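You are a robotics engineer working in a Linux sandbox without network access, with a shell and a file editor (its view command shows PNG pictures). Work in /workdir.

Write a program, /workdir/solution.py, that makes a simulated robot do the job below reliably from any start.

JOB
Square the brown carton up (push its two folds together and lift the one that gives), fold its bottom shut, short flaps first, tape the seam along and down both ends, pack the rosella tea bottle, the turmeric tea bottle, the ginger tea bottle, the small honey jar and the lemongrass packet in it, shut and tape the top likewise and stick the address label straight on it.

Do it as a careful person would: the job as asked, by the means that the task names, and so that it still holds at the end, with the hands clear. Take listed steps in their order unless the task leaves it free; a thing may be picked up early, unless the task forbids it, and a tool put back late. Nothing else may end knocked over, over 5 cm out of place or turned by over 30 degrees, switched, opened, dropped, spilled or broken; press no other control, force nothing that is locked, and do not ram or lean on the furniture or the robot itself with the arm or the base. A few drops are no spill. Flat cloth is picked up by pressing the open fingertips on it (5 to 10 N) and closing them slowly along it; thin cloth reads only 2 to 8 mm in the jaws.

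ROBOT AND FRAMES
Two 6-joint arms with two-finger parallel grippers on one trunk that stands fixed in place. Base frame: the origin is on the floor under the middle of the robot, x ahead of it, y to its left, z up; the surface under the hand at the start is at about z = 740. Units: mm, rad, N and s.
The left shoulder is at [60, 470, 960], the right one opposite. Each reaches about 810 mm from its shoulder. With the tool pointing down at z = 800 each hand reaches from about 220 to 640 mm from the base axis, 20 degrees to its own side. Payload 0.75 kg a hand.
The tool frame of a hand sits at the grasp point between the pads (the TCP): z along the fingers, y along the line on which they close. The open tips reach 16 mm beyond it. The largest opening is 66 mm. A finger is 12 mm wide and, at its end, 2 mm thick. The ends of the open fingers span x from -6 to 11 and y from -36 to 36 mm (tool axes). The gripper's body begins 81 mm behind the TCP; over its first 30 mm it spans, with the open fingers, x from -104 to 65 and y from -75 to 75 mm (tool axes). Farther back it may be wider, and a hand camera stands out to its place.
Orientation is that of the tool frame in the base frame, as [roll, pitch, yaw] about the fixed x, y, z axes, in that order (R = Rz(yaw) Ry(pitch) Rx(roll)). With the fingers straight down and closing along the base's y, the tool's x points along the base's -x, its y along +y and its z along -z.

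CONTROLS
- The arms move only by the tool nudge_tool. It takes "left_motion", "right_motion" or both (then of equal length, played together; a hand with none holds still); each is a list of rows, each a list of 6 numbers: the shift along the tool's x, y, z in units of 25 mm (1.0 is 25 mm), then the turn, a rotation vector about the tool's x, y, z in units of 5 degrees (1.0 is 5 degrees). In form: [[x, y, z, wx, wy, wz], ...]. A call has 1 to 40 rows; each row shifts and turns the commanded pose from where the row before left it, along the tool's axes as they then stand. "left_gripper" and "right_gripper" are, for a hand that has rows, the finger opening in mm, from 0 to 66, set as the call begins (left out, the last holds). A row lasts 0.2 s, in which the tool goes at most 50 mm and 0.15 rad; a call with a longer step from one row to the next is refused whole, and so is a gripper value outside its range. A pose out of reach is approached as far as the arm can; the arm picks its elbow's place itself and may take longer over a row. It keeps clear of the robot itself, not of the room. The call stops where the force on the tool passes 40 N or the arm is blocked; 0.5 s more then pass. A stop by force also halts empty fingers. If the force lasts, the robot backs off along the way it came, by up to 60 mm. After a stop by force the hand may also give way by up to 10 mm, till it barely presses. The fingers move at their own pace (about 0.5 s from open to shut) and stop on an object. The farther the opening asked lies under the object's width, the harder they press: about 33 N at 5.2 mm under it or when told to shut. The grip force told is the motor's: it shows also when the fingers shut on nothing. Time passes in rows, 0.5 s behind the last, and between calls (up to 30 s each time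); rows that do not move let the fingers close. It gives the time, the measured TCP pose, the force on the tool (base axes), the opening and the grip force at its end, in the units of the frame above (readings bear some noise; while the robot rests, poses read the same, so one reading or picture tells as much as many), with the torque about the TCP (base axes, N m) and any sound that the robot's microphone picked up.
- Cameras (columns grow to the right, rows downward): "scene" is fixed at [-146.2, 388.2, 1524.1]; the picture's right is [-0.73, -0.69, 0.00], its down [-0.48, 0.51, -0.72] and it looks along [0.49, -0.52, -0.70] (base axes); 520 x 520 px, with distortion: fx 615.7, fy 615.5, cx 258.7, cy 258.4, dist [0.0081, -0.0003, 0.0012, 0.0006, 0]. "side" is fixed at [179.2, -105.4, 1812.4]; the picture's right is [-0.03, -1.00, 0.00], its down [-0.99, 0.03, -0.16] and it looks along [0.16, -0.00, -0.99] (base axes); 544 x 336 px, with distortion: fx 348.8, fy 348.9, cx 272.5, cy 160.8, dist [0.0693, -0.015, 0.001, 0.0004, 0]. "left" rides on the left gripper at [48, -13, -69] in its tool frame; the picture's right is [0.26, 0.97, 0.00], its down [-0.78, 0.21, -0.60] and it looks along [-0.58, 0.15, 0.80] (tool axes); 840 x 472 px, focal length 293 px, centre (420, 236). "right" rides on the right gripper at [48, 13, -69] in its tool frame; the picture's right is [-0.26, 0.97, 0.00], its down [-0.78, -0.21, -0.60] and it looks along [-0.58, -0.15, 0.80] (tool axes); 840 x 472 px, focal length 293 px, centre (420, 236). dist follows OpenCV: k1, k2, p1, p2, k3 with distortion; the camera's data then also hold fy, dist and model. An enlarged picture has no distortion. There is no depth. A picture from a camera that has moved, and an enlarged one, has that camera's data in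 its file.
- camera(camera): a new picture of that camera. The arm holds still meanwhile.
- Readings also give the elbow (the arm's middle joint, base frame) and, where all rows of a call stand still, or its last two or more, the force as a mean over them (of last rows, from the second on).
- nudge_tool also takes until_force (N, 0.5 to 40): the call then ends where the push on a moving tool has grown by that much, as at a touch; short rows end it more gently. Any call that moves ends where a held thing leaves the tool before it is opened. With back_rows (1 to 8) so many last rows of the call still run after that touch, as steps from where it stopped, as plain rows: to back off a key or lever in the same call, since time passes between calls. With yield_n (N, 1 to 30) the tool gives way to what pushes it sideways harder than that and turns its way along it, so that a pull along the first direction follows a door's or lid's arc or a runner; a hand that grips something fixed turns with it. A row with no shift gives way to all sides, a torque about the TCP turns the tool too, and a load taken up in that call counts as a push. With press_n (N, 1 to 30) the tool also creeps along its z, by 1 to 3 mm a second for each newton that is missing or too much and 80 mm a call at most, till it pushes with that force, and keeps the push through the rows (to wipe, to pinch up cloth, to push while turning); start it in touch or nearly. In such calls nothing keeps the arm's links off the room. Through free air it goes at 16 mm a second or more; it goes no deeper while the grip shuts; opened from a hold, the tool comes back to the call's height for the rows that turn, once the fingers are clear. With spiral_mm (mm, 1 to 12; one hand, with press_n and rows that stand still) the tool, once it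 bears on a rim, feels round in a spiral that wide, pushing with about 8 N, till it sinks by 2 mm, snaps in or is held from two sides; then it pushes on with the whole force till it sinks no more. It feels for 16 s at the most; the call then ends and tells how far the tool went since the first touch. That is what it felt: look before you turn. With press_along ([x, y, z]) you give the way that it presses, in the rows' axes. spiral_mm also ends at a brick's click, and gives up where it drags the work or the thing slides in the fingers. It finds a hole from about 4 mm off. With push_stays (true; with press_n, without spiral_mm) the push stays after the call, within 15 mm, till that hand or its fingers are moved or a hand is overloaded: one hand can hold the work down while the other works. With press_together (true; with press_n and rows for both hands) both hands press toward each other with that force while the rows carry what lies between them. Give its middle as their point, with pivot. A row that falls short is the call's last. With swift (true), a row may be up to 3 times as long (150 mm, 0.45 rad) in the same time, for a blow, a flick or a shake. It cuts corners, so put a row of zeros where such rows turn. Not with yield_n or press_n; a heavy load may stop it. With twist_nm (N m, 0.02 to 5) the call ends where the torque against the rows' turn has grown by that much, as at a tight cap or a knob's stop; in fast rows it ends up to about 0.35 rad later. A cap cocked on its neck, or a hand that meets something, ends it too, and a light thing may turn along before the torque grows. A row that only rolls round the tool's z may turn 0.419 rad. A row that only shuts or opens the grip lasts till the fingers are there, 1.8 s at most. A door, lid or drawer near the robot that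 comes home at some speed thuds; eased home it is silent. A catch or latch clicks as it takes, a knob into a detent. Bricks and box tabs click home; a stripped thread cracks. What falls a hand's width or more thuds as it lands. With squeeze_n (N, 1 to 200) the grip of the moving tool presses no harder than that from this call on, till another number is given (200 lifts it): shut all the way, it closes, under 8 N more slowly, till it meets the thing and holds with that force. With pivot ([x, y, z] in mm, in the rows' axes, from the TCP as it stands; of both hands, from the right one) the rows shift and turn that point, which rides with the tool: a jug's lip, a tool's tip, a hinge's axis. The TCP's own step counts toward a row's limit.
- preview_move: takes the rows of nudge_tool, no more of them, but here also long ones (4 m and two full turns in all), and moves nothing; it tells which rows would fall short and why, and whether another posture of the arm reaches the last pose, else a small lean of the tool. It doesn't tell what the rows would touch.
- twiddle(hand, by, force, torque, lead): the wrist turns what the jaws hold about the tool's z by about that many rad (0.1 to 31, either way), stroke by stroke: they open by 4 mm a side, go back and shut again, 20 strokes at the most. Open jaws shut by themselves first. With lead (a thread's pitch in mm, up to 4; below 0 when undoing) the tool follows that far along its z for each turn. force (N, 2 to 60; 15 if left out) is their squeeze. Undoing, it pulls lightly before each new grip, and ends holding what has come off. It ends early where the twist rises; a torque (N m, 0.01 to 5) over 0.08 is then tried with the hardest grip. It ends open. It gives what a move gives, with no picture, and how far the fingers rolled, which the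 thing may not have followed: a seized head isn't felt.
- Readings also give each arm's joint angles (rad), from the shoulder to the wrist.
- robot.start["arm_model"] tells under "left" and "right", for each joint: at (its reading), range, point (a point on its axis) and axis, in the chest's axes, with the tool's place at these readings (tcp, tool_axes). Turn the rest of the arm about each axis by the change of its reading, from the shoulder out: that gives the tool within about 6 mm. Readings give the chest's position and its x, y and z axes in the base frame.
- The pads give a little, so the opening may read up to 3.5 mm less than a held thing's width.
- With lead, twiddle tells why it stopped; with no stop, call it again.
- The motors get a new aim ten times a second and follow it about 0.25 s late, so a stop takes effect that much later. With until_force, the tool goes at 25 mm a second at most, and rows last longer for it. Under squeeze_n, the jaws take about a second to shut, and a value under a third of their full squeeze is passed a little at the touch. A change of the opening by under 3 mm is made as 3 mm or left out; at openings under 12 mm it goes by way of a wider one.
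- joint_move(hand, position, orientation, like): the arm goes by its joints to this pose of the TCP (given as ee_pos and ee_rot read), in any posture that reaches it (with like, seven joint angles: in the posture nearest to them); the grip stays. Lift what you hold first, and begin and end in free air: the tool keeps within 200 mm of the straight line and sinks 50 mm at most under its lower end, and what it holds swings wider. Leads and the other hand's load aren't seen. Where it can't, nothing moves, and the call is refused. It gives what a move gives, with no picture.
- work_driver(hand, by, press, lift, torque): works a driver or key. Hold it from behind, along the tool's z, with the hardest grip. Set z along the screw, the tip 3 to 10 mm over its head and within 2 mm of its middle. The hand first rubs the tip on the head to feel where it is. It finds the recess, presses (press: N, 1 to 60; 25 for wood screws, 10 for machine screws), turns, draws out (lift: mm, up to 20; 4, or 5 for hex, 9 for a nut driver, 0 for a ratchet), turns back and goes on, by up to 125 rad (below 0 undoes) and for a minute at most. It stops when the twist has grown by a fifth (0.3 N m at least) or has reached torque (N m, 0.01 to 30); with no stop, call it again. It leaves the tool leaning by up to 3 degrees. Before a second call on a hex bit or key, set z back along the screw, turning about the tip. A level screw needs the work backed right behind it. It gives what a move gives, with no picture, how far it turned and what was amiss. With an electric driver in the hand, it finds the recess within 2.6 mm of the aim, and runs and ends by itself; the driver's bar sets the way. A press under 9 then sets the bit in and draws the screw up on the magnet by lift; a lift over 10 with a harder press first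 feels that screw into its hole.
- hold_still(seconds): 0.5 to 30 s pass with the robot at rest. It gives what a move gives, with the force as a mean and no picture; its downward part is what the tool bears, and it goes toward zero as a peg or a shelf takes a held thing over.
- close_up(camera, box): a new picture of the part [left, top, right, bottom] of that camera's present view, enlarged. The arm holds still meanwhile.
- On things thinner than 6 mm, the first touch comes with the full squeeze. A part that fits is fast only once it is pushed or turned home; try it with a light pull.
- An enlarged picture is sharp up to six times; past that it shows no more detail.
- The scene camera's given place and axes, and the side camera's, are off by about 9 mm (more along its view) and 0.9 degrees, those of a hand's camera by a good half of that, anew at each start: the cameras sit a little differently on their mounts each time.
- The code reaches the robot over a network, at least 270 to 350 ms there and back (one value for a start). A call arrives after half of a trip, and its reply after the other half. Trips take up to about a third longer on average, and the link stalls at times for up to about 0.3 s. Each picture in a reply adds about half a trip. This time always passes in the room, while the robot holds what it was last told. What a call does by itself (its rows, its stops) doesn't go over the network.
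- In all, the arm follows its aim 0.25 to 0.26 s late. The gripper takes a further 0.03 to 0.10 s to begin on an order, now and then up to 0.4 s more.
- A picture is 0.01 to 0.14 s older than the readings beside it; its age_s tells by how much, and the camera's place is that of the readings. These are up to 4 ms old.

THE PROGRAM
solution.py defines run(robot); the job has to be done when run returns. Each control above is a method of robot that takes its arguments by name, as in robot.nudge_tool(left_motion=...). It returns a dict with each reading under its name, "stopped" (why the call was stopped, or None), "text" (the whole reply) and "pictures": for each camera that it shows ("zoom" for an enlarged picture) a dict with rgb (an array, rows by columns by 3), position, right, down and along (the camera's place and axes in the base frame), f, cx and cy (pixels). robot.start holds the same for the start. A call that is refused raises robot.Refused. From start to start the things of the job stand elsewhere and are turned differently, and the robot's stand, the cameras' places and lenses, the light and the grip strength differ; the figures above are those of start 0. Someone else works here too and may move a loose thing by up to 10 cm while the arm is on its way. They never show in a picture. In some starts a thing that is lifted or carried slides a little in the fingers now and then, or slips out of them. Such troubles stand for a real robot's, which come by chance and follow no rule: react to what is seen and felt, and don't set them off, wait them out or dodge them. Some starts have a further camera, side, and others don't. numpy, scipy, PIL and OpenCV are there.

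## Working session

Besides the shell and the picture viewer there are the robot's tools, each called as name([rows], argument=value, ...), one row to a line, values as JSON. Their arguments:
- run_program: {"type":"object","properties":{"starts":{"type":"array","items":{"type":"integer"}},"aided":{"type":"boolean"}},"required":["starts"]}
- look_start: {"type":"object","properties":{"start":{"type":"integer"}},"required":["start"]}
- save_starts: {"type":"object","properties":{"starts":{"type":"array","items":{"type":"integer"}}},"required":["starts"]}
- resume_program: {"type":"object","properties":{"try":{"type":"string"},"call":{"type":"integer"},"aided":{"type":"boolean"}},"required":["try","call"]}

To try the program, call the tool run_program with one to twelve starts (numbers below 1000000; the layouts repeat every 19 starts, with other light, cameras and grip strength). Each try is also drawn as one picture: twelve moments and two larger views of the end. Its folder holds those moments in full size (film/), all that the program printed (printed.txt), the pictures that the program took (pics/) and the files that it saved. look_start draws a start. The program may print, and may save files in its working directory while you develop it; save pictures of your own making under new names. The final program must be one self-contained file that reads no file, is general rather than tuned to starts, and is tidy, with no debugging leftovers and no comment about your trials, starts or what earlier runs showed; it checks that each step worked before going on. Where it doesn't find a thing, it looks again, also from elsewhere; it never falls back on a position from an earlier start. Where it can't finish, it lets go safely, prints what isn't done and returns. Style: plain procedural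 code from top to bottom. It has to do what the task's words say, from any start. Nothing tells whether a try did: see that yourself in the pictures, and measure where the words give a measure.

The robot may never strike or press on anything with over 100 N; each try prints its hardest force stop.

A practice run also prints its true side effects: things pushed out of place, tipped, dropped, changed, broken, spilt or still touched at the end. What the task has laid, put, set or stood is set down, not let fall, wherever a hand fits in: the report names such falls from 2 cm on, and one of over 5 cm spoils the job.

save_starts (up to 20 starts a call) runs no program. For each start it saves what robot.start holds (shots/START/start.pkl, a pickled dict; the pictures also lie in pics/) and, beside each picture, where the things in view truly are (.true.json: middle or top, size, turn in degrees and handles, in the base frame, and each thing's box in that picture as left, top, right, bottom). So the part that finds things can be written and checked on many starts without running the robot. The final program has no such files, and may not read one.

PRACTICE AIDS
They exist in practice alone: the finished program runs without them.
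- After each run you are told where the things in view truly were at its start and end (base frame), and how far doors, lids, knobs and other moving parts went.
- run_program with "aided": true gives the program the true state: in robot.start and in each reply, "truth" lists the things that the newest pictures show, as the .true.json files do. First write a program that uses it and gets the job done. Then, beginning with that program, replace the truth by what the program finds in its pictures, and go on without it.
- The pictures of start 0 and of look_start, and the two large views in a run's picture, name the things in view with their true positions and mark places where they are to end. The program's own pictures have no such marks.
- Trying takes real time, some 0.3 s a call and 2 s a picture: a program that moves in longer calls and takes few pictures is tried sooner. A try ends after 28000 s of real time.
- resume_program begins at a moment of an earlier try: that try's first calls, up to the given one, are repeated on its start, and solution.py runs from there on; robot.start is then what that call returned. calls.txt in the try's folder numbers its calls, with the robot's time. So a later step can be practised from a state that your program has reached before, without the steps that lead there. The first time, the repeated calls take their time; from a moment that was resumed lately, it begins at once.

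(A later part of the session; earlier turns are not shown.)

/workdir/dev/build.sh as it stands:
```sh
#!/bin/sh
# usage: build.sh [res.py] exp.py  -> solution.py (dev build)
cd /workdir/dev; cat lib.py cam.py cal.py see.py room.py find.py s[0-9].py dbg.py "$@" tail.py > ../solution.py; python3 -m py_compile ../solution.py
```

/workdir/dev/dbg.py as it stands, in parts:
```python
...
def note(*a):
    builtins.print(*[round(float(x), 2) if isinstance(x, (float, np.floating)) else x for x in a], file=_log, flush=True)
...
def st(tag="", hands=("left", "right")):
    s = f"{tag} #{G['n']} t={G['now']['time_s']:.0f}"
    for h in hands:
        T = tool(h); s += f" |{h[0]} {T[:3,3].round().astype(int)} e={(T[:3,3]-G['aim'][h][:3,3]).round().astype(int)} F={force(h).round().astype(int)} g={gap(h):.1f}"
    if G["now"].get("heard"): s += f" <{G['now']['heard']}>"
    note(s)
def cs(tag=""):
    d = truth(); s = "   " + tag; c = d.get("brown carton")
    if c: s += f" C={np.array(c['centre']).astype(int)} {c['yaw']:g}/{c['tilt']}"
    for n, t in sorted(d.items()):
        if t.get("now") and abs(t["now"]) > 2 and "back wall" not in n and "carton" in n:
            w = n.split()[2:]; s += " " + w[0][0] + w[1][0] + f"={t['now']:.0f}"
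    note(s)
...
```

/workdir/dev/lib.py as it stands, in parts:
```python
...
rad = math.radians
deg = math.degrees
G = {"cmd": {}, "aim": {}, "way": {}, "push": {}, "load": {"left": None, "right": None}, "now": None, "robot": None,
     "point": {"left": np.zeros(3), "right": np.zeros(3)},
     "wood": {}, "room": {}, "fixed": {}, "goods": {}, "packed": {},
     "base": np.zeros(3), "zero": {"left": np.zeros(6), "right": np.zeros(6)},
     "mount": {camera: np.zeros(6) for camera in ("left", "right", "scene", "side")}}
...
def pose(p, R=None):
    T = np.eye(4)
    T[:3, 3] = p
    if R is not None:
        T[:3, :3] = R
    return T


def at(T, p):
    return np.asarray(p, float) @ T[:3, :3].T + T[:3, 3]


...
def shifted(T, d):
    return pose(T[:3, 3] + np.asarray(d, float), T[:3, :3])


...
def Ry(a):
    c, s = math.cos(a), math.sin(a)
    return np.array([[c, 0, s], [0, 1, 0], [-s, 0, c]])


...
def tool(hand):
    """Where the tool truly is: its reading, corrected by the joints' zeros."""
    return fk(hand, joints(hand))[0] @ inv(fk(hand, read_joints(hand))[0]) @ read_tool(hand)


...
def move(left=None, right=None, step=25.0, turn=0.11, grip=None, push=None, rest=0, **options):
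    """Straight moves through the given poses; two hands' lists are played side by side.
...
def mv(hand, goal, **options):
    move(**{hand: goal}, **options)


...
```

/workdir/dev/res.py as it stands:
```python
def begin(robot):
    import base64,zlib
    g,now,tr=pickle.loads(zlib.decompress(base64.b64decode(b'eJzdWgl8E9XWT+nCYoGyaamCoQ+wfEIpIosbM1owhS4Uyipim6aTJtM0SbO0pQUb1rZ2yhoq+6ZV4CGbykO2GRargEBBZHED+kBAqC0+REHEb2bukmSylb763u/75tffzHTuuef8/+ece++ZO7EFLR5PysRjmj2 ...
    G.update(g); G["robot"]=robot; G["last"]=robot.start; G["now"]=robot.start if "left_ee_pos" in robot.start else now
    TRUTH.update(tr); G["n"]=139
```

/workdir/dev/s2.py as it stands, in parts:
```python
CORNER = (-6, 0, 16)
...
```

```bash
cd /workdir/dev; ./lg 086 34 1 1 | cut -c1-260 | head -60; echo; ./lg 083 37 1 1 | cut -c1-260 | head -30
```

```text
## 086_start34
== 1 squaring the carton up 92 217
plan 19.5 17.3 (337,-100,-0) (337,-240,-0) 0
standing room 25.0
drag (333,-160,18) (403,-85,8) 84 72.0
dragged #98 t=233 |r [397 -15 766] e=[1 -2 -1] F=[-11 -12 17] g=66.0
drag (403,-85,8) (337,-100,-0) -67 -214.0
dragged #106 t=249 |r [341 -314 767] e=[0 -1 0] F=[9 4 7] g=66.0
flat [0.82, 0.82, 0.18] (374,-107,-2)
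 flat off [-0.8 0.] -0.4
standing room 25.0
touch -1 2.4 #127 t=279 |l [375 17 757] e=[-2 0 3] F=[-9 14 10] g=0.0
touch 1 5.7 #134 t=287 |r [368 -389 758] e=[1 0 5] F=[-10 -5 28] g=0.0
lifted #140 t=298 |l [376 17 757] e=[-1 0 2] F=[4 14 3] g=0.0 |r [364 -363 795] e=[-2 2 0] F=[-2 -17 -6] g=0.0
 C=[374 -98 753] -92.1/6
30 #141 t=300 |l [372 8 757] e=[1 7 -14] F=[15 -3 -13] g=0.0 |r [361 -370 819] e=[1 1 0] F=[5 -13 -3] g=0.0
 C=[370 -108 761] -91.1/10
45 #142 t=302 |l [367 -11 758] e=[5 13 -19] F=[13 4 -9] g=0.0 |r [356 -385 847] e=[2 -6 -1] F=[1 -17 0] g=0.0
 C=[366 -128 770] -91.1/14
60 #143 t=304 |l [376 -30 763] e=[23 24 -11] F=[2 19 -3] g=0.0 |r [350 -400 873] e=[3 -17 -2] F=[-2 -20 2] g=0.0
 C=[370 -147 783] -94.1/17
75 #144 t=305 |l [390 -44 757] e=[46 40 -15] F=[-6 37 6] g=0.0 |r [345 -405 893] e=[5 -26 -1] F=[-4 -25 6] g=0.0
 C=[379 -159 786] -97.1/21
TROUBLE a move was stopped (stopped in row 3 (left hand): the force on the tool passed its limit at 40 N)
flat [0.31, 0.18, 0.17] (449,-555,-3)
flat [0.25, 0.18, 0.17] (460,-488,-3)
flat [0.25, 0.18, 0.17] (460,-488,-3)
flat [0.25, 0.18, 0.17] (460,-488,-3)
flat [0.27, 0.21, 0.14] (411,-793,1)
FAILED the flat carton cannot be seen None
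CRASH ['raise Trouble(f"a move was stopped ({stopped})")', '<run_path>.Trouble: a move was stopped (stopped in row 3 (left hand): the force on the tool passed its limit at 40 N (the readings are from after the ', 'During handling 
END 171 347 MB 483

## 083_start37
== 1 squaring the carton up 83 196
plan 19.5 16.0 (337,-200,-0) (337,-240,-0) 0
standing room 25.0
transfer left jar 0 (399,2,-0) -> 0 (545,150,-0) lift 90 lean 0
last look jar 0.8 [-0.6 0.5] 0.0
took jar #92 t=221 |l [397 4 794] e=[-1 2 -4] F=[-8 13 2] g=49.0
held jar [1.6 2.9 -1.8] 0.33
 held off: before [-0.1 -0.2 -1.2] after [-0.1 -0.2 -1.2] tilt 0 0.5 0.5
set 1 #105 t=243 |l [543 150 794] e=[-1 0 2] F=[7 -3 12] g=49.0
 GOODS OFF small [544. 147. 772.] tilt 0 off 3
transfer left bottle 1 0 (290,-71,-0) -> 0 (425,240,-0) lift 90 lean 12
last look bottle 0.76 [-1.1 1.2] 0.0
took bottle 1 #119 t=268 |l [288 -70 848] e=[-1 1 1] F=[1 -1 4] g=29.3
held bottle 1 [-0.9 -0.5 -1.4] 0.71
 held off: before [-0.2 -1.9 -1.3] after [-0.2 -1.9 -1.3] tilt 1 0.3 0.3
set 1 #131 t=289 |l [424 239 849] e=[0 -1 2] F=[1 0 6] g=29.3
 GOODS OFF small [544. 147. 772.] tilt 0 off 3
drag (482,-267,18) (410,-234,10) -63 -216.0
dragged #147 t=317 |r [449 -447 766] e=[-1 -1 -1] F=[9 -1 6] g=65.7
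drag (410,-234,10) (337,-200,-0) -70 -215.0
dragged #154 t=332 |r [342 -416 765] e=[1 -1 0] F=[9 -1 7] g=65.7
flat [0.83, 0.41, 0.38] (406,-213,-21)
 flat off [0.5 -1.2] 0.1
standing room 25.0
drag (406,-213,-21) (462,-207,-15) 51 -213.0
dragged #167 t=354 |r [405 -411 765] e=[-5 3 1] F=[-16 0 22] g=66.1
drag (462,-207,-15) (337,-200,-0) -125 73.0
dragged #175 t=371 |r [336 -127 765] e=[-3 0 -1] F=[8 5 5] g=66.1
flat [0.84, 0.57, 0.47] (330,-202,10)
```

```bash
cd /workdir/dev; for s in 22 23 24 26 29 36 50 46 54 32 52; do ./lg 086 $s 1 1 | grep -A1 -E "^(lifted|30|45) " | grep -v "^--" | cut -c1-200 | paste - - | sed 's/ g=0.0//g; s/#[0-9]* t=[0-9]*//' ; echo; done; ./lg 083 37 1 1 | grep -A1 -E "^(lifted|30|45|60) " | grep -v "^--" | cut -c1-200 | paste - - | sed 's/ g=0.0//g; s/#[0-9]* t=[0-9]*//'
```

```text
lifted  |l [389 -48 757] e=[3 0 2] F=[2 18 15] |r [339 -424 796] e=[0 2 1] F=[-1 -16 -4]	 C=[373 -162 742] -96.7/0 lw=15 rw=15
30  |l [380 -52 758] e=[-2 3 -14] F=[24 -18 -13] |r [340 -422 819] e=[0 2 -1] F=[-2 -12 -3]	 C=[366 -168 742] -95.7/0 lw=24 rw=24
45  |l [372 -63 758] e=[-1 5 -19] F=[21 -18 -14] |r [340 -419 848] e=[0 1 -1] F=[-2 -11 -1]	 C=[360 -182 743] -94.7/1 lw=38 rw=38

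lifted  |l [327 -74 755] e=[0 0 2] F=[-5 25 16] |r [337 -452 795] e=[-1 2 1] F=[1 -15 -3]	 C=[330 -190 742] -88.3/0 lw=16
30  |l [326 -81 756] e=[-2 2 -14] F=[15 -14 -13] |r [335 -452 819] e=[-2 2 1] F=[1 -12 -1]	 C=[329 -199 742] -88.3/0 lw=26
45  |l [327 -94 757] e=[-3 4 -19] F=[16 -18 -18] |r [334 -449 848] e=[-1 2 0] F=[0 -10 -1]	 C=[329 -214 743] -89.3/1 lw=39

lifted  |l [324 -91 757] e=[1 -2 2] F=[3 9 11] |r [323 -467 795] e=[-2 2 -1] F=[1 -17 -4]	 C=[323 -205 742] -89.9/0 lw=14
30  |l [322 -93 758] e=[-1 4 -14] F=[18 -20 -12] |r [322 -463 818] e=[-1 2 0] F=[5 -14 -2]	 C=[322 -209 742] -89.9/0 lw=24
45  |l [324 -100 758] e=[0 7 -19] F=[17 -16 -11] |r [320 -455 848] e=[-2 3 1] F=[0 -10 -2]	 C=[322 -219 743] -90.9/1 lw=38

lifted  |l [420 26 757] e=[-3 2 2] F=[2 16 0] |r [371 -349 795] e=[-2 3 0] F=[-2 -15 -5]	 C=[405 -89 742] -98/0 lw=15 rw=15
30  |l [413 14 761] e=[0 4 -10] F=[18 -4 -12] |r [370 -356 819] e=[-1 3 1] F=[0 -12 -3]	 C=[400 -104 744] -96/1 lw=26 rw=26
45  |l [400 -11 757] e=[-1 7 -19] F=[23 -10 -16] |r [369 -366 847] e=[-2 4 0] F=[-1 -8 -2]	 C=[390 -130 743] -95/1 lw=38 rw=38

lifted  |l [365 -52 753] e=[0 3 2] F=[4 11 3] |r [374 -434 793] e=[-1 2 0] F=[0 -17 -4]	 C=[369 -172 742] -89.3/0 lw=14 rw=14
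30  |l [359 -58 753] e=[-6 2 -14] F=[20 -17 -10] |r [373 -432 816] e=[1 1 0] F=[6 -14 -1]	 C=[365 -178 742] -88.3/0 lw=24 rw=24
45  |l [359 -66 754] e=[-6 4 -19] F=[20 -16 -14] |r [369 -425 845] e=[0 1 0] F=[0 -10 -1]	 C=[363 -188 743] -88.3/1 lw=37 rw=37

lifted  |l [344 -81 757] e=[3 0 2] F=[1 17 14] |r [337 -461 794] e=[-1 0 0] F=[0 -18 -3]	 C=[340 -197 742] -91/0 lw=14
30  |l [341 -86 758] e=[-3 3 -14] F=[19 -18 -12] |r [336 -459 817] e=[-1 1 0] F=[-2 -13 -2]	 C=[338 -203 742] -90/0 lw=24
45  |l [342 -94 758] e=[-1 6 -19] F=[16 -17 -16] |r [336 -453 846] e=[-1 2 0] F=[-2 -10 -1]	 C=[338 -214 743] -91/1 lw=37

lifted  |l [370 9 756] e=[-2 1 2] F=[-2 19 9] |r [372 -367 797] e=[-2 5 1] F=[2 -15 -4]	 C=[370 -107 742] -89.9/0 lw=16 rw=16
30  |l [365 -2 757] e=[-1 4 -14] F=[17 -8 -13] |r [366 -371 821] e=[-1 4 1] F=[6 -13 -2]	 C=[366 -119 742] -88.9/0 lw=26 rw=26
45  |l [356 -24 757] e=[-2 5 -19] F=[16 -11 -18] |r [360 -377 850] e=[0 4 1] F=[3 -9 0]	 C=[358 -144 743] -88.9/1 lw=39 rw=39

lifted  |l [327 -78 754] e=[-2 -1 2] F=[7 4 3] |r [335 -453 797] e=[-1 4 1] F=[1 -15 -4]	 C=[331 -193 742] -88.2/0 lw=15
30  |l [323 -85 754] e=[-4 2 -14] F=[17 -22 -12] |r [334 -453 820] e=[-1 1 0] F=[0 -12 -2]	 C=[328 -202 742] -87.2/0 lw=25
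45  |l [324 -98 755] e=[-5 3 -19] F=[18 -22 -15] |r [333 -450 849] e=[-1 1 0] F=[0 -10 -2]	 C=[328 -217 743] -88.2/1 lw=39

lifted  |l [351 -81 759] e=[-1 0 2] F=[11 -3 1] |r [333 -458 798] e=[0 3 1] F=[0 -16 -4]	 C=[345 -196 742] -92.9/0 lw=15 rw=15
30  |l [346 -82 760] e=[-1 3 -14] F=[22 -22 -11] |r [331 -452 821] e=[0 1 0] F=[2 -14 -3]	 C=[343 -198 742] -91.9/0 lw=25 rw=25
45  |l [345 -83 760] e=[4 7 -19] F=[19 -16 -12] |r [328 -438 850] e=[-1 4 -1] F=[-2 -8 -3]	 C=[341 -201 743] -91.9/1 lw=38 rw=38

lifted  |l [381 -53 757] e=[4 4 2] F=[0 20 11] |r [369 -437 795] e=[-2 0 0] F=[-1 -19 -2]	 C=[376 -170 742] -91.5/0 lw=14
30  |l [379 -58 758] e=[-2 2 -14] F=[22 -15 -10] |r [367 -435 818] e=[-2 1 0] F=[-2 -12 -2]	 C=[374 -176 742] -91.5/0 lw=24
45  |l [376 -65 758] e=[-2 5 -19] F=[20 -17 -15] |r [367 -427 848] e=[-1 2 1] F=[-1 -9 -2]	 C=[372 -185 743] -91.5/1 lw=38

lifted  |l [329 53 755] e=[-2 0 2] F=[2 14 4] |r [330 -323 795] e=[-2 4 0] F=[0 -15 -5]	 C=[330 -61 742] -89.8/0 lw=15 rw=15
30  |l [330 34 768] e=[0 2 -1] F=[3 12 -7] |r [331 -333 819] e=[0 2 1] F=[3 -13 0]	 C=[330 -81 749] -89.8/4 lw=29 rw=29
45  |l [335 2 779] e=[4 2 4] F=[-5 20 4] |r [332 -349 849] e=[0 2 1] F=[0 -9 0]	 C=[334 -115 755] -90.8/7 lw=45 rw=45

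lifted  |l [368 -74 755] e=[2 1 2] F=[-2 27 16] |r [319 -452 793] e=[-1 1 0] F=[-1 -18 -6]	 C=[353 -188 745] -96.9/2 lw=11 rb=-6 rw=11
30  |l [367 -73 756] e=[3 6 -14] F=[22 -16 -10] |r [318 -446 816] e=[-3 2 -1] F=[-3 -12 -4]	 C=[353 -188 749] -96.9/3 lw=17 rw=17
45  |l [359 -80 757] e=[1 5 -18] F=[24 -21 -14] |r [324 -436 846] e=[-1 3 0] F=[-3 -10 -2]	 C=[348 -199 743] -95.9/1 lw=37 rw=37
60  |l [352 -87 757] e=[0 5 -15] F=[16 -13 -15] |r [330 -420 874] e=[0 1 1] F=[-1 -7 0]	 C=[344 -209 744] -93.9/1 lw=53 rw=53
```

```bash
cd /workdir/dev; cat > e46.py <<'EOF'


def run(robot):
    begin(robot)
    G["step"] = 1
    F, R = G["flat"], G["flat"][:3, :3]
    left, right = G["aim"]["left"], G["aim"]["right"]
    def span():
        return np.linalg.norm(at(tool("left"), CORNER) - at(tool("right"), CORNER)).round(1)
    st(f"start {span()}"); cs()
    up = shifted(right, R @ [0, 3, 35])
    mv("right", up, push=R @ [0, 18, 0], step=3)
    st(f"lifted {span()}"); cs()
    for push in (18, 21, 24, 27, 30):
        move(left, up, push={"left": R @ [0, -0.85 * push, -7], "right": R @ [0, push, 0]}, rest=4)
        st(f"push {push} {span()}"); cs()
EOF
./build.sh res.py e46.py && echo ok
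```

```text
ok
```

resume_program(try="086_start34", call=139, aided=true)

```text
start 34: the program ran to its end; ended at 308 s after 6 calls; force stops 0; side effects: order carton is still touched; order carton right is still touched; order carton left is still touched; picture: runs/087_start34/film.png
truly, at the start (base frame, mm): brown carton middle [330.0, -158.0, 742.0], turned -72.0 degrees; rosella tea bottle middle [213.0, 267.0, 795.0], turned -152.0 degrees; brown carton inside top [273.0, -176.0, 818.0], turned -72.0 degrees; turmeric tea bottle middle [267.0, 160.0, 795.0], turned -93.0 degrees; ginger tea bottle middle [346.0, 287.0, 795.0], turned -87.0 degrees; small honey jar middle [223.0, 55.0, 772.0], turned -60.0 degrees; lemongrass packet middle [336.0, 165.0, 770.0], turned 77.0 degrees; address label middle [446.0, 137.0, 815.0], turned -89.0 degrees; brown carton left wall middle [319.0, -125.0, 748.0], turned to 2.0 degrees (shut 90.0, open 0.0); brown carton left bottom flap middle [224.0, -155.0, 748.0], turned to 0.0 degrees (shut 90.0, open 0.0); brown carton front bottom flap middle [231.0, -190.0, 742.0], turned to 0.0 degrees (shut 90.0, open 0.0); brown carton left top flap middle [414.0, -94.0, 748.0], turned to 0.0 degrees (shut 90.0, open 0.0); brown carton front top flap middle [429.0, -126.0, 742.0], turned to 0.0 degrees (shut 90.0, open 0.0); brown carton back wall middle [376.0, -300.0, 751.0], turned to 178.0 degrees (shut 90.0, open 0.0); label feeder middle [472.0, 137.0, 777.0], turned -89.0 degrees; brown carton back bottom flap middle [277.0, -333.0, 751.0], turned to 0.0 degrees (shut 90.0, open 0.0)
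truly, at the end (base frame, mm): brown carton middle [371.0, -95.0, 754.0], turned -91.0 degrees; rosella tea bottle middle [213.0, 267.0, 795.0], turned -152.0 degrees; brown carton inside top [312.0, -86.0, 830.0], turned -91.0 degrees; turmeric tea bottle middle [267.0, 160.0, 795.0], turned -93.0 degrees; ginger tea bottle middle [346.0, 287.0, 795.0], turned -87.0 degrees; small honey jar middle [223.0, 55.0, 772.0], turned -60.0 degrees; lemongrass packet middle [336.0, 165.0, 770.0], turned 77.0 degrees; address label middle [446.0, 137.0, 815.0], turned -89.0 degrees; brown carton left wall middle [372.0, -60.0, 756.0], turned to 2.0 degrees (shut 90.0, open 0.0); brown carton right wall middle [367.0, -279.0, 776.0], turned to 2.0 degrees (shut 90.0, open 0.0); brown carton back wall middle [368.0, -243.0, 779.0], turned to 178.0 degrees (shut 90.0, open 0.0); brown carton left bottom flap middle [272.0, -57.0, 756.0], turned to -0.0 degrees (shut 90.0, open 0.0); brown carton right bottom flap middle [267.0, -277.0, 776.0], turned to 0.5 degrees (shut 90.0, open 0.0); brown carton left top flap middle [472.0, -62.0, 756.0], turned to 0.0 degrees (shut 90.0, open 0.0); brown carton right top flap middle [467.0, -281.0, 776.0], turned to 0.0 degrees (shut 90.0, open 0.0); blue tape gun middle [419.0, -470.0, 769.0], turned 9.0 degrees
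truly, parts that move: brown carton left wall turns from 90 (shut) to 0 (open) degrees: 2 at the start, 2 to 2 on the way, 2 at the end; brown carton left bottom flap turns from 90 (shut) to 0 (open) degrees: 0 at the start, 0 to 0 on the way, -0 at the end; brown carton front bottom flap turns from 90 (shut) to 0 (open) degrees: 0 at the start, 0 to 0.4 on the way, 0.4 at the end; brown carton left top flap turns from 90 (shut) to 0 (open) degrees: 0 at the start, 0 to 0 on the way, 0 at the end; brown carton front top flap turns from 90 (shut) to 0 (open) degrees: 0 at the start, 0 to 0 on the way, 0 at the end; brown carton back wall turns from 90 (shut) to 0 (open) degrees: 178 at the start, 178 to 178 on the way, 178 at the end; brown carton back bottom flap turns from 90 (shut) to 0 (open) degrees: 0 at the start, -0.1 to 0 on the way, -0.1 at the end; brown carton right wall turns from 90 (shut) to 0 (open) degrees: 2 at the start, 2 to 2 on the way, 2 at the end
```

```bash
cd /workdir/dev; ./lg 087 34 | cut -c1-220; ls ../runs/087_start34/ ../runs/087_start34/film
```

```text
## 087_start34
start 362.4 #139 t=295 |l [376 17 757] e=[-2 0 2] F=[4 12 4] g=0.0 |r [364 -366 759] e=[-2 2 -1] F=[-3 -17 1] g=0.0
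 C=[375 -99 742] -92.1/0
lifted 362.2 #140 t=298 |l [376 17 757] e=[-1 0 2] F=[3 13 4] g=0.0 |r [364 -363 795] e=[-2 2 0] F=[-2 -16 -6] g=0.0
 C=[374 -98 753] -92.1/6
push 18 362.2 #141 t=300 |l [376 17 757] e=[-1 0 2] F=[3 13 4] g=0.0 |r [364 -363 795] e=[-2 2 0] F=[-2 -16 -6] g=0.0
 C=[374 -98 753] -92.1/6
push 21 362.1 #142 t=302 |l [376 18 757] e=[-1 1 2] F=[0 20 0] g=0.0 |r [365 -363 796] e=[-1 2 1] F=[-3 -20 -2] g=0.0
 C=[375 -98 754] -91.1/6
push 24 362.1 #143 t=304 |l [376 18 757] e=[-2 1 2] F=[0 24 0] g=0.0 |r [365 -362 796] e=[-1 2 1] F=[0 -23 -2] g=0.0
 C=[374 -98 754] -91.1/6
push 27 362.3 #144 t=306 |l [375 18 757] e=[-2 1 2] F=[5 21 4] g=0.0 |r [365 -362 796] e=[-1 3 1] F=[-3 -28 -2] g=0.0
 C=[374 -97 754] -91.1/6
push 30 362.4 #145 t=307 |l [375 18 757] e=[-2 1 2] F=[3 25 3] g=0.0 |r [365 -362 796] e=[-1 3 1] F=[1 -30 -2] g=0.0
 C=[374 -97 754] -91.1/6
END 145 307 MB 84
../runs/087_start34/:
calls.txt
film
film.png
kept.pkl
log.txt
printed.txt
rec.pkl
solution.py

../runs/087_start34/film:
00_0s.png
01_26s.png
02_50s.png
03_66s.png
04_94s.png
05_119s.png
06_142s.png
07_167s.png
08_201s.png
09_228s.png
10_269s.png
11_308s.png
```

```bash
cd /workdir/dev; cat > e46.py <<'EOF'


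def run(robot):
    begin(robot)
    G["step"] = 1
    F, R = G["flat"], G["flat"][:3, :3]
    left, right = G["aim"]["left"], G["aim"]["right"]
    def span():
        return np.linalg.norm(at(tool("left"), CORNER) - at(tool("right"), CORNER)).round(1)
    def leaned(T, by):
        return T @ pose(CORNER, Ry(rad(-by))) @ pose(-np.array(CORNER))
    st(f"start {span()}"); cs()
    note(deg(math.acos(-right[2, 2])), deg(math.acos(-leaned(right, -5)[2, 2])), deg(math.acos(-tool("right")[2, 2])), deg(math.acos(-tool("left")[2, 2])))
    up = shifted(right, R @ [0, 3, 15])
    mv("right", up, push=R @ [0, 18, 0], step=3)
    st(f"lifted {span()}"); cs()
    for by in (-4, -8, -12, -16, -20, -24, -10, 0):
        mv("right", leaned(up, by), push=R @ [0, 18, 0], rest=2, turn=0.03)
        st(f"lean {22 + by} {span()}"); cs()
    up = shifted(right, R @ [0, 3, 35])
    mv("right", up, push=R @ [0, 18, 0], step=3)
    st(f"lifted {span()}"); cs()
EOF
./build.sh res.py e46.py && echo ok
```

```text
ok
```

resume_program(try="086_start34", call=139, aided=true)

```text
start 34: the program ran to its end; ended at 316 s after 10 calls; force stops 0; side effects: order carton is still touched; order carton right is still touched; order carton left is still touched; picture: runs/088_start34/film.png
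truly, at the start (base frame, mm): brown carton middle [330.0, -158.0, 742.0], turned -72.0 degrees; rosella tea bottle middle [213.0, 267.0, 795.0], turned -152.0 degrees; brown carton inside top [273.0, -176.0, 818.0], turned -72.0 degrees; turmeric tea bottle middle [267.0, 160.0, 795.0], turned -93.0 degrees; ginger tea bottle middle [346.0, 287.0, 795.0], turned -87.0 degrees; small honey jar middle [223.0, 55.0, 772.0], turned -60.0 degrees; lemongrass packet middle [336.0, 165.0, 770.0], turned 77.0 degrees; address label middle [446.0, 137.0, 815.0], turned -89.0 degrees; brown carton left wall middle [319.0, -125.0, 748.0], turned to 2.0 degrees (shut 90.0, open 0.0); brown carton left bottom flap middle [224.0, -155.0, 748.0], turned to 0.0 degrees (shut 90.0, open 0.0); brown carton front bottom flap middle [231.0, -190.0, 742.0], turned to 0.0 degrees (shut 90.0, open 0.0); brown carton left top flap middle [414.0, -94.0, 748.0], turned to 0.0 degrees (shut 90.0, open 0.0); brown carton front top flap middle [429.0, -126.0, 742.0], turned to 0.0 degrees (shut 90.0, open 0.0); brown carton back wall middle [376.0, -300.0, 751.0], turned to 178.0 degrees (shut 90.0, open 0.0); label feeder middle [472.0, 137.0, 777.0], turned -89.0 degrees; brown carton back bottom flap middle [277.0, -333.0, 751.0], turned to 0.0 degrees (shut 90.0, open 0.0)
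truly, at the end (base frame, mm): brown carton middle [372.0, -96.0, 753.0], turned -91.0 degrees; rosella tea bottle middle [213.0, 267.0, 795.0], turned -152.0 degrees; brown carton inside top [313.0, -87.0, 830.0], turned -91.0 degrees; turmeric tea bottle middle [267.0, 160.0, 795.0], turned -93.0 degrees; ginger tea bottle middle [346.0, 287.0, 795.0], turned -87.0 degrees; small honey jar middle [223.0, 55.0, 772.0], turned -60.0 degrees; lemongrass packet middle [336.0, 165.0, 770.0], turned 77.0 degrees; address label middle [446.0, 137.0, 815.0], turned -89.0 degrees; brown carton left wall middle [373.0, -61.0, 756.0], turned to 2.0 degrees (shut 90.0, open 0.0); brown carton right wall middle [368.0, -280.0, 775.0], turned to 2.0 degrees (shut 90.0, open 0.0); brown carton back wall middle [369.0, -244.0, 778.0], turned to 178.0 degrees (shut 90.0, open 0.0); brown carton left bottom flap middle [273.0, -58.0, 756.0], turned to -0.0 degrees (shut 90.0, open 0.0); brown carton right bottom flap middle [268.0, -278.0, 775.0], turned to 0.5 degrees (shut 90.0, open 0.0); brown carton left top flap middle [473.0, -63.0, 756.0], turned to 0.0 degrees (shut 90.0, open 0.0); blue tape gun middle [419.0, -470.0, 769.0], turned 9.0 degrees; brown carton right top flap middle [468.0, -282.0, 775.0], turned to 0.0 degrees (shut 90.0, open 0.0)
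truly, parts that move: brown carton left wall turns from 90 (shut) to 0 (open) degrees: 2 at the start, 2 to 2 on the way, 2 at the end; brown carton left bottom flap turns from 90 (shut) to 0 (open) degrees: 0 at the start, 0 to 0 on the way, -0 at the end; brown carton front bottom flap turns from 90 (shut) to 0 (open) degrees: 0 at the start, 0 to 0 on the way, 0 at the end; brown carton left top flap turns from 90 (shut) to 0 (open) degrees: 0 at the start, 0 to 0 on the way, 0 at the end; brown carton front top flap turns from 90 (shut) to 0 (open) degrees: 0 at the start, 0 to 0 on the way, 0 at the end; brown carton back wall turns from 90 (shut) to 0 (open) degrees: 178 at the start, 178 to 178 on the way, 178 at the end; brown carton back bottom flap turns from 90 (shut) to 0 (open) degrees: 0 at the start, 0 to 0 on the way, 0 at the end; brown carton right wall turns from 90 (shut) to 0 (open) degrees: 2 at the start, 2 to 2 on the way, 2 at the end
```

```bash
cd /workdir/dev; ./lg 088 34 | cut -c1-220
```

```text
## 088_start34
start 362.4 #139 t=295 |l [376 17 757] e=[-2 0 2] F=[4 12 4] g=0.0 |r [364 -366 759] e=[-2 2 -1] F=[-3 -17 1] g=0.0
 C=[375 -99 742] -92.1/0
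22.0 17.0 21.85 11.7
lifted 362.0 #140 t=297 |l [376 17 757] e=[-1 0 2] F=[3 13 5] g=0.0 |r [364 -365 774] e=[-2 0 -1] F=[-1 -17 -6] g=0.0
 C=[375 -99 747] -91.1/3
lean 18 362.0 #141 t=299 |l [376 18 757] e=[-1 1 2] F=[3 14 6] g=0.0 |r [365 -363 776] e=[-1 0 0] F=[-3 -19 -4] g=0.0
 C=[375 -99 747] -91.1/3
lean 14 362.4 #142 t=301 |l [376 17 757] e=[-1 0 2] F=[4 12 2] g=0.0 |r [364 -363 776] e=[-1 0 -1] F=[-2 -18 -5] g=0.0
 C=[375 -99 747] -91.1/3
lean 10 363.3 #143 t=302 |l [376 17 757] e=[-1 0 2] F=[4 12 2] g=0.0 |r [366 -363 777] e=[0 -1 0] F=[-2 -19 -5] g=0.0
 C=[375 -99 748] -91.1/3
lean 6 363.9 #144 t=304 |l [376 17 757] e=[-1 0 2] F=[5 12 1] g=0.0 |r [367 -363 778] e=[1 -2 1] F=[-6 -21 2] g=0.0
 C=[376 -99 748] -91.1/3
lean 2 364.7 #145 t=306 |l [376 17 757] e=[-1 0 2] F=[5 11 2] g=0.0 |r [367 -362 779] e=[1 -3 1] F=[-7 -22 2] g=0.0
 C=[375 -99 748] -91.1/3
lean -2 365.3 #146 t=308 |l [376 17 757] e=[-1 0 2] F=[4 11 2] g=0.0 |r [366 -362 779] e=[0 -3 1] F=[-6 -23 4] g=0.0
 C=[375 -99 748] -91.1/3
lean 12 363.1 #147 t=311 |l [376 18 757] e=[-1 1 2] F=[3 12 3] g=0.0 |r [367 -363 777] e=[1 -1 0] F=[4 -18 2] g=0.0
 C=[376 -98 747] -91.1/3
lean 22 361.9 #148 t=314 |l [376 18 757] e=[-1 1 2] F=[5 11 4] g=0.0 |r [367 -364 775] e=[1 0 0] F=[2 -19 3] g=0.0
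 C=[376 -98 747] -91.1/3
lifted 362.1 #149 t=316 |l [376 17 757] e=[-1 1 2] F=[6 11 3] g=0.0 |r [366 -363 795] e=[0 2 0] F=[0 -16 -5] g=0.0
 C=[375 -98 753] -91.1/6
END 149 316 MB 84
```

```bash
cd /workdir/dev; cat > e46.py <<'EOF'


def run(robot):
    begin(robot)
    G["step"] = 1
    F, R = G["flat"], G["flat"][:3, :3]
    left, right = G["aim"]["left"], G["aim"]["right"]
    def span():
        return np.linalg.norm(at(tool("left"), CORNER) - at(tool("right"), CORNER)).round(1)
    def leaned(T, by):
        return T @ pose([6, 0, 15.3], Ry(rad(-by))) @ pose([-6, 0, -15.3])
    st(f"start {span()}"); cs()
    move(left, right, push={"left": R @ [0, 0, -7], "right": R @ [0, 0, 0]}, rest=2)
    mv("right", shifted(right, R @ [0, -20, 0]), step=3)
    st(f"released {span()}"); cs()
    left = leaned(left, 10)
    mv("left", left, push=R @ [0, 0, -7])
    st(f"leaned {span()}"); cs()
    mv("right", right, step=3)
    st(f"near {span()} {tool('right')[2, 3]:.1f}"); cs()
    for push in (9, 18):
        move(left, right, push={"left": R @ [0, -0.85 * push, -7], "right": R @ [0, push, 0]}, rest=2)
        st(f"push {span()} {tool('right')[2, 3]:.1f}"); cs()
    for h in (6, 12, 35):
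        mv("right", shifted(right, R @ [0, 3 * h / 35, h]), push=R @ [0, 18, 0], step=3)
        st(f"lifted {span()}"); cs()
EOF
./build.sh res.py e46.py && echo ok
```

```text
ok
```

resume_program(try="086_start34", call=139, aided=true)

```text
start 34: the program ran to its end; ended at 311 s after 9 calls; force stops 0; side effects: order carton is still touched; order carton right is still touched; order carton back is still touched; order carton left is still touched; picture: runs/089_start34/film.png
truly, at the start (base frame, mm): brown carton middle [330.0, -158.0, 742.0], turned -72.0 degrees; rosella tea bottle middle [213.0, 267.0, 795.0], turned -152.0 degrees; brown carton inside top [273.0, -176.0, 818.0], turned -72.0 degrees; turmeric tea bottle middle [267.0, 160.0, 795.0], turned -93.0 degrees; ginger tea bottle middle [346.0, 287.0, 795.0], turned -87.0 degrees; small honey jar middle [223.0, 55.0, 772.0], turned -60.0 degrees; lemongrass packet middle [336.0, 165.0, 770.0], turned 77.0 degrees; address label middle [446.0, 137.0, 815.0], turned -89.0 degrees; brown carton left wall middle [319.0, -125.0, 748.0], turned to 2.0 degrees (shut 90.0, open 0.0); brown carton left bottom flap middle [224.0, -155.0, 748.0], turned to 0.0 degrees (shut 90.0, open 0.0); brown carton front bottom flap middle [231.0, -190.0, 742.0], turned to 0.0 degrees (shut 90.0, open 0.0); brown carton left top flap middle [414.0, -94.0, 748.0], turned to 0.0 degrees (shut 90.0, open 0.0); brown carton front top flap middle [429.0, -126.0, 742.0], turned to 0.0 degrees (shut 90.0, open 0.0); brown carton back wall middle [376.0, -300.0, 751.0], turned to 178.0 degrees (shut 90.0, open 0.0); label feeder middle [472.0, 137.0, 777.0], turned -89.0 degrees; brown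 carton back bottom flap middle [277.0, -333.0, 751.0], turned to 0.0 degrees (shut 90.0, open 0.0)
truly, at the end (base frame, mm): brown carton middle [372.0, -97.0, 742.0], turned -92.0 degrees; rosella tea bottle middle [213.0, 267.0, 795.0], turned -152.0 degrees; brown carton inside top [313.0, -95.0, 819.0], turned -92.0 degrees; turmeric tea bottle middle [267.0, 160.0, 795.0], turned -93.0 degrees; ginger tea bottle middle [346.0, 287.0, 795.0], turned -87.0 degrees; small honey jar middle [223.0, 55.0, 772.0], turned -60.0 degrees; lemongrass packet middle [336.0, 165.0, 770.0], turned 77.0 degrees; address label middle [446.0, 137.0, 815.0], turned -89.0 degrees; brown carton left wall middle [373.0, -59.0, 765.0], turned to 14.5 degrees (shut 90.0, open 0.0); brown carton right wall middle [367.0, -280.0, 760.0], turned to 14.5 degrees (shut 90.0, open 0.0); brown carton back wall middle [368.0, -242.0, 783.0], turned to 165.5 degrees (shut 90.0, open 0.0); brown carton left bottom flap middle [274.0, -56.0, 765.0], turned to -0.0 degrees (shut 90.0, open 0.0); brown carton right bottom flap middle [267.0, -277.0, 761.0], turned to 0.5 degrees (shut 90.0, open 0.0); brown carton left top flap middle [473.0, -61.0, 765.0], turned to 0.0 degrees (shut 90.0, open 0.0); blue tape gun middle [419.0, -470.0, 769.0], turned 9.0 degrees; brown carton right top flap middle [467.0, -282.0, 760.0], turned to 0.0 degrees (shut 90.0, open 0.0)
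truly, parts that move: brown carton left wall turns from 90 (shut) to 0 (open) degrees: 2 at the start, 2 to 14.5 on the way, 14.5 at the end; brown carton left bottom flap turns from 90 (shut) to 0 (open) degrees: 0 at the start, 0 to 0 on the way, -0 at the end; brown carton front bottom flap turns from 90 (shut) to 0 (open) degrees: 0 at the start, 0 to 0 on the way, 0 at the end; brown carton left top flap turns from 90 (shut) to 0 (open) degrees: 0 at the start, 0 to 0 on the way, 0 at the end; brown carton front top flap turns from 90 (shut) to 0 (open) degrees: 0 at the start, 0 to 0 on the way, 0 at the end; brown carton back wall turns from 90 (shut) to 0 (open) degrees: 178 at the start, 165.5 to 178 on the way, 165.5 at the end; brown carton back bottom flap turns from 90 (shut) to 0 (open) degrees: 0 at the start, 0 to 0 on the way, 0 at the end; brown carton right wall turns from 90 (shut) to 0 (open) degrees: 2 at the start, 2 to 14.5 on the way, 14.5 at the end
```

```bash
cd /workdir/dev; ./lg 089 34 | cut -c1-220
```

```text
## 089_start34
start 362.4 #139 t=295 |l [376 17 757] e=[-2 0 2] F=[4 12 4] g=0.0 |r [364 -366 759] e=[-2 2 -1] F=[-3 -17 1] g=0.0
 C=[375 -99 742] -92.1/0
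released 384.2 #141 t=299 |l [376 17 757] e=[-2 0 2] F=[2 -3 2] g=0.0 |r [366 -388 760] e=[1 0 1] F=[5 1 -6] g=0.0
 C=[375 -100 742] -91.1/0
leaned 384.8 #142 t=300 |l [376 20 758] e=[-1 0 3] F=[3 -2 7] g=0.0 |r [366 -388 760] e=[1 0 1] F=[4 0 -7] g=0.0
 C=[375 -100 742] -91.1/0
near 364.3 759.6 #143 t=302 |l [376 20 758] e=[-1 0 3] F=[2 -3 6] g=0.0 |r [365 -367 760] e=[-1 0 0] F=[-3 -1 4] g=0.0
 C=[375 -100 742] -91.1/0
push 362.7 759.4 #144 t=304 |l [377 20 758] e=[-1 0 3] F=[4 1 2] g=0.0 |r [364 -366 759] e=[-2 2 -1] F=[-5 -8 2] g=0.0
 C=[375 -98 742] -92.1/0
push 362.5 759.5 #145 t=305 |l [377 20 758] e=[-1 0 3] F=[-1 16 6] g=0.0 |r [364 -366 759] e=[-1 2 0] F=[-5 -16 3] g=0.0
 C=[375 -98 742] -92.1/0
lifted 362.1 #146 t=307 |l [377 20 758] e=[-1 0 3] F=[-1 16 4] g=0.0 |r [365 -365 766] e=[-1 2 0] F=[2 -16 -7] g=0.0
 C=[375 -98 742] -92.1/0 lw=4 rw=4
lifted 361.9 #147 t=308 |l [377 20 758] e=[-1 0 3] F=[-1 16 4] g=0.0 |r [366 -365 772] e=[0 2 0] F=[4 -16 -7] g=0.0
 C=[375 -98 742] -92.1/0 lw=6 rw=6
lifted 359.5 #148 t=311 |l [377 20 758] e=[-1 0 3] F=[-1 16 3] g=0.0 |r [364 -361 795] e=[-2 4 0] F=[-2 -16 -5] g=0.0
 C=[375 -99 742] -92.1/0 lw=14 rw=14
END 148 311 MB 84
```

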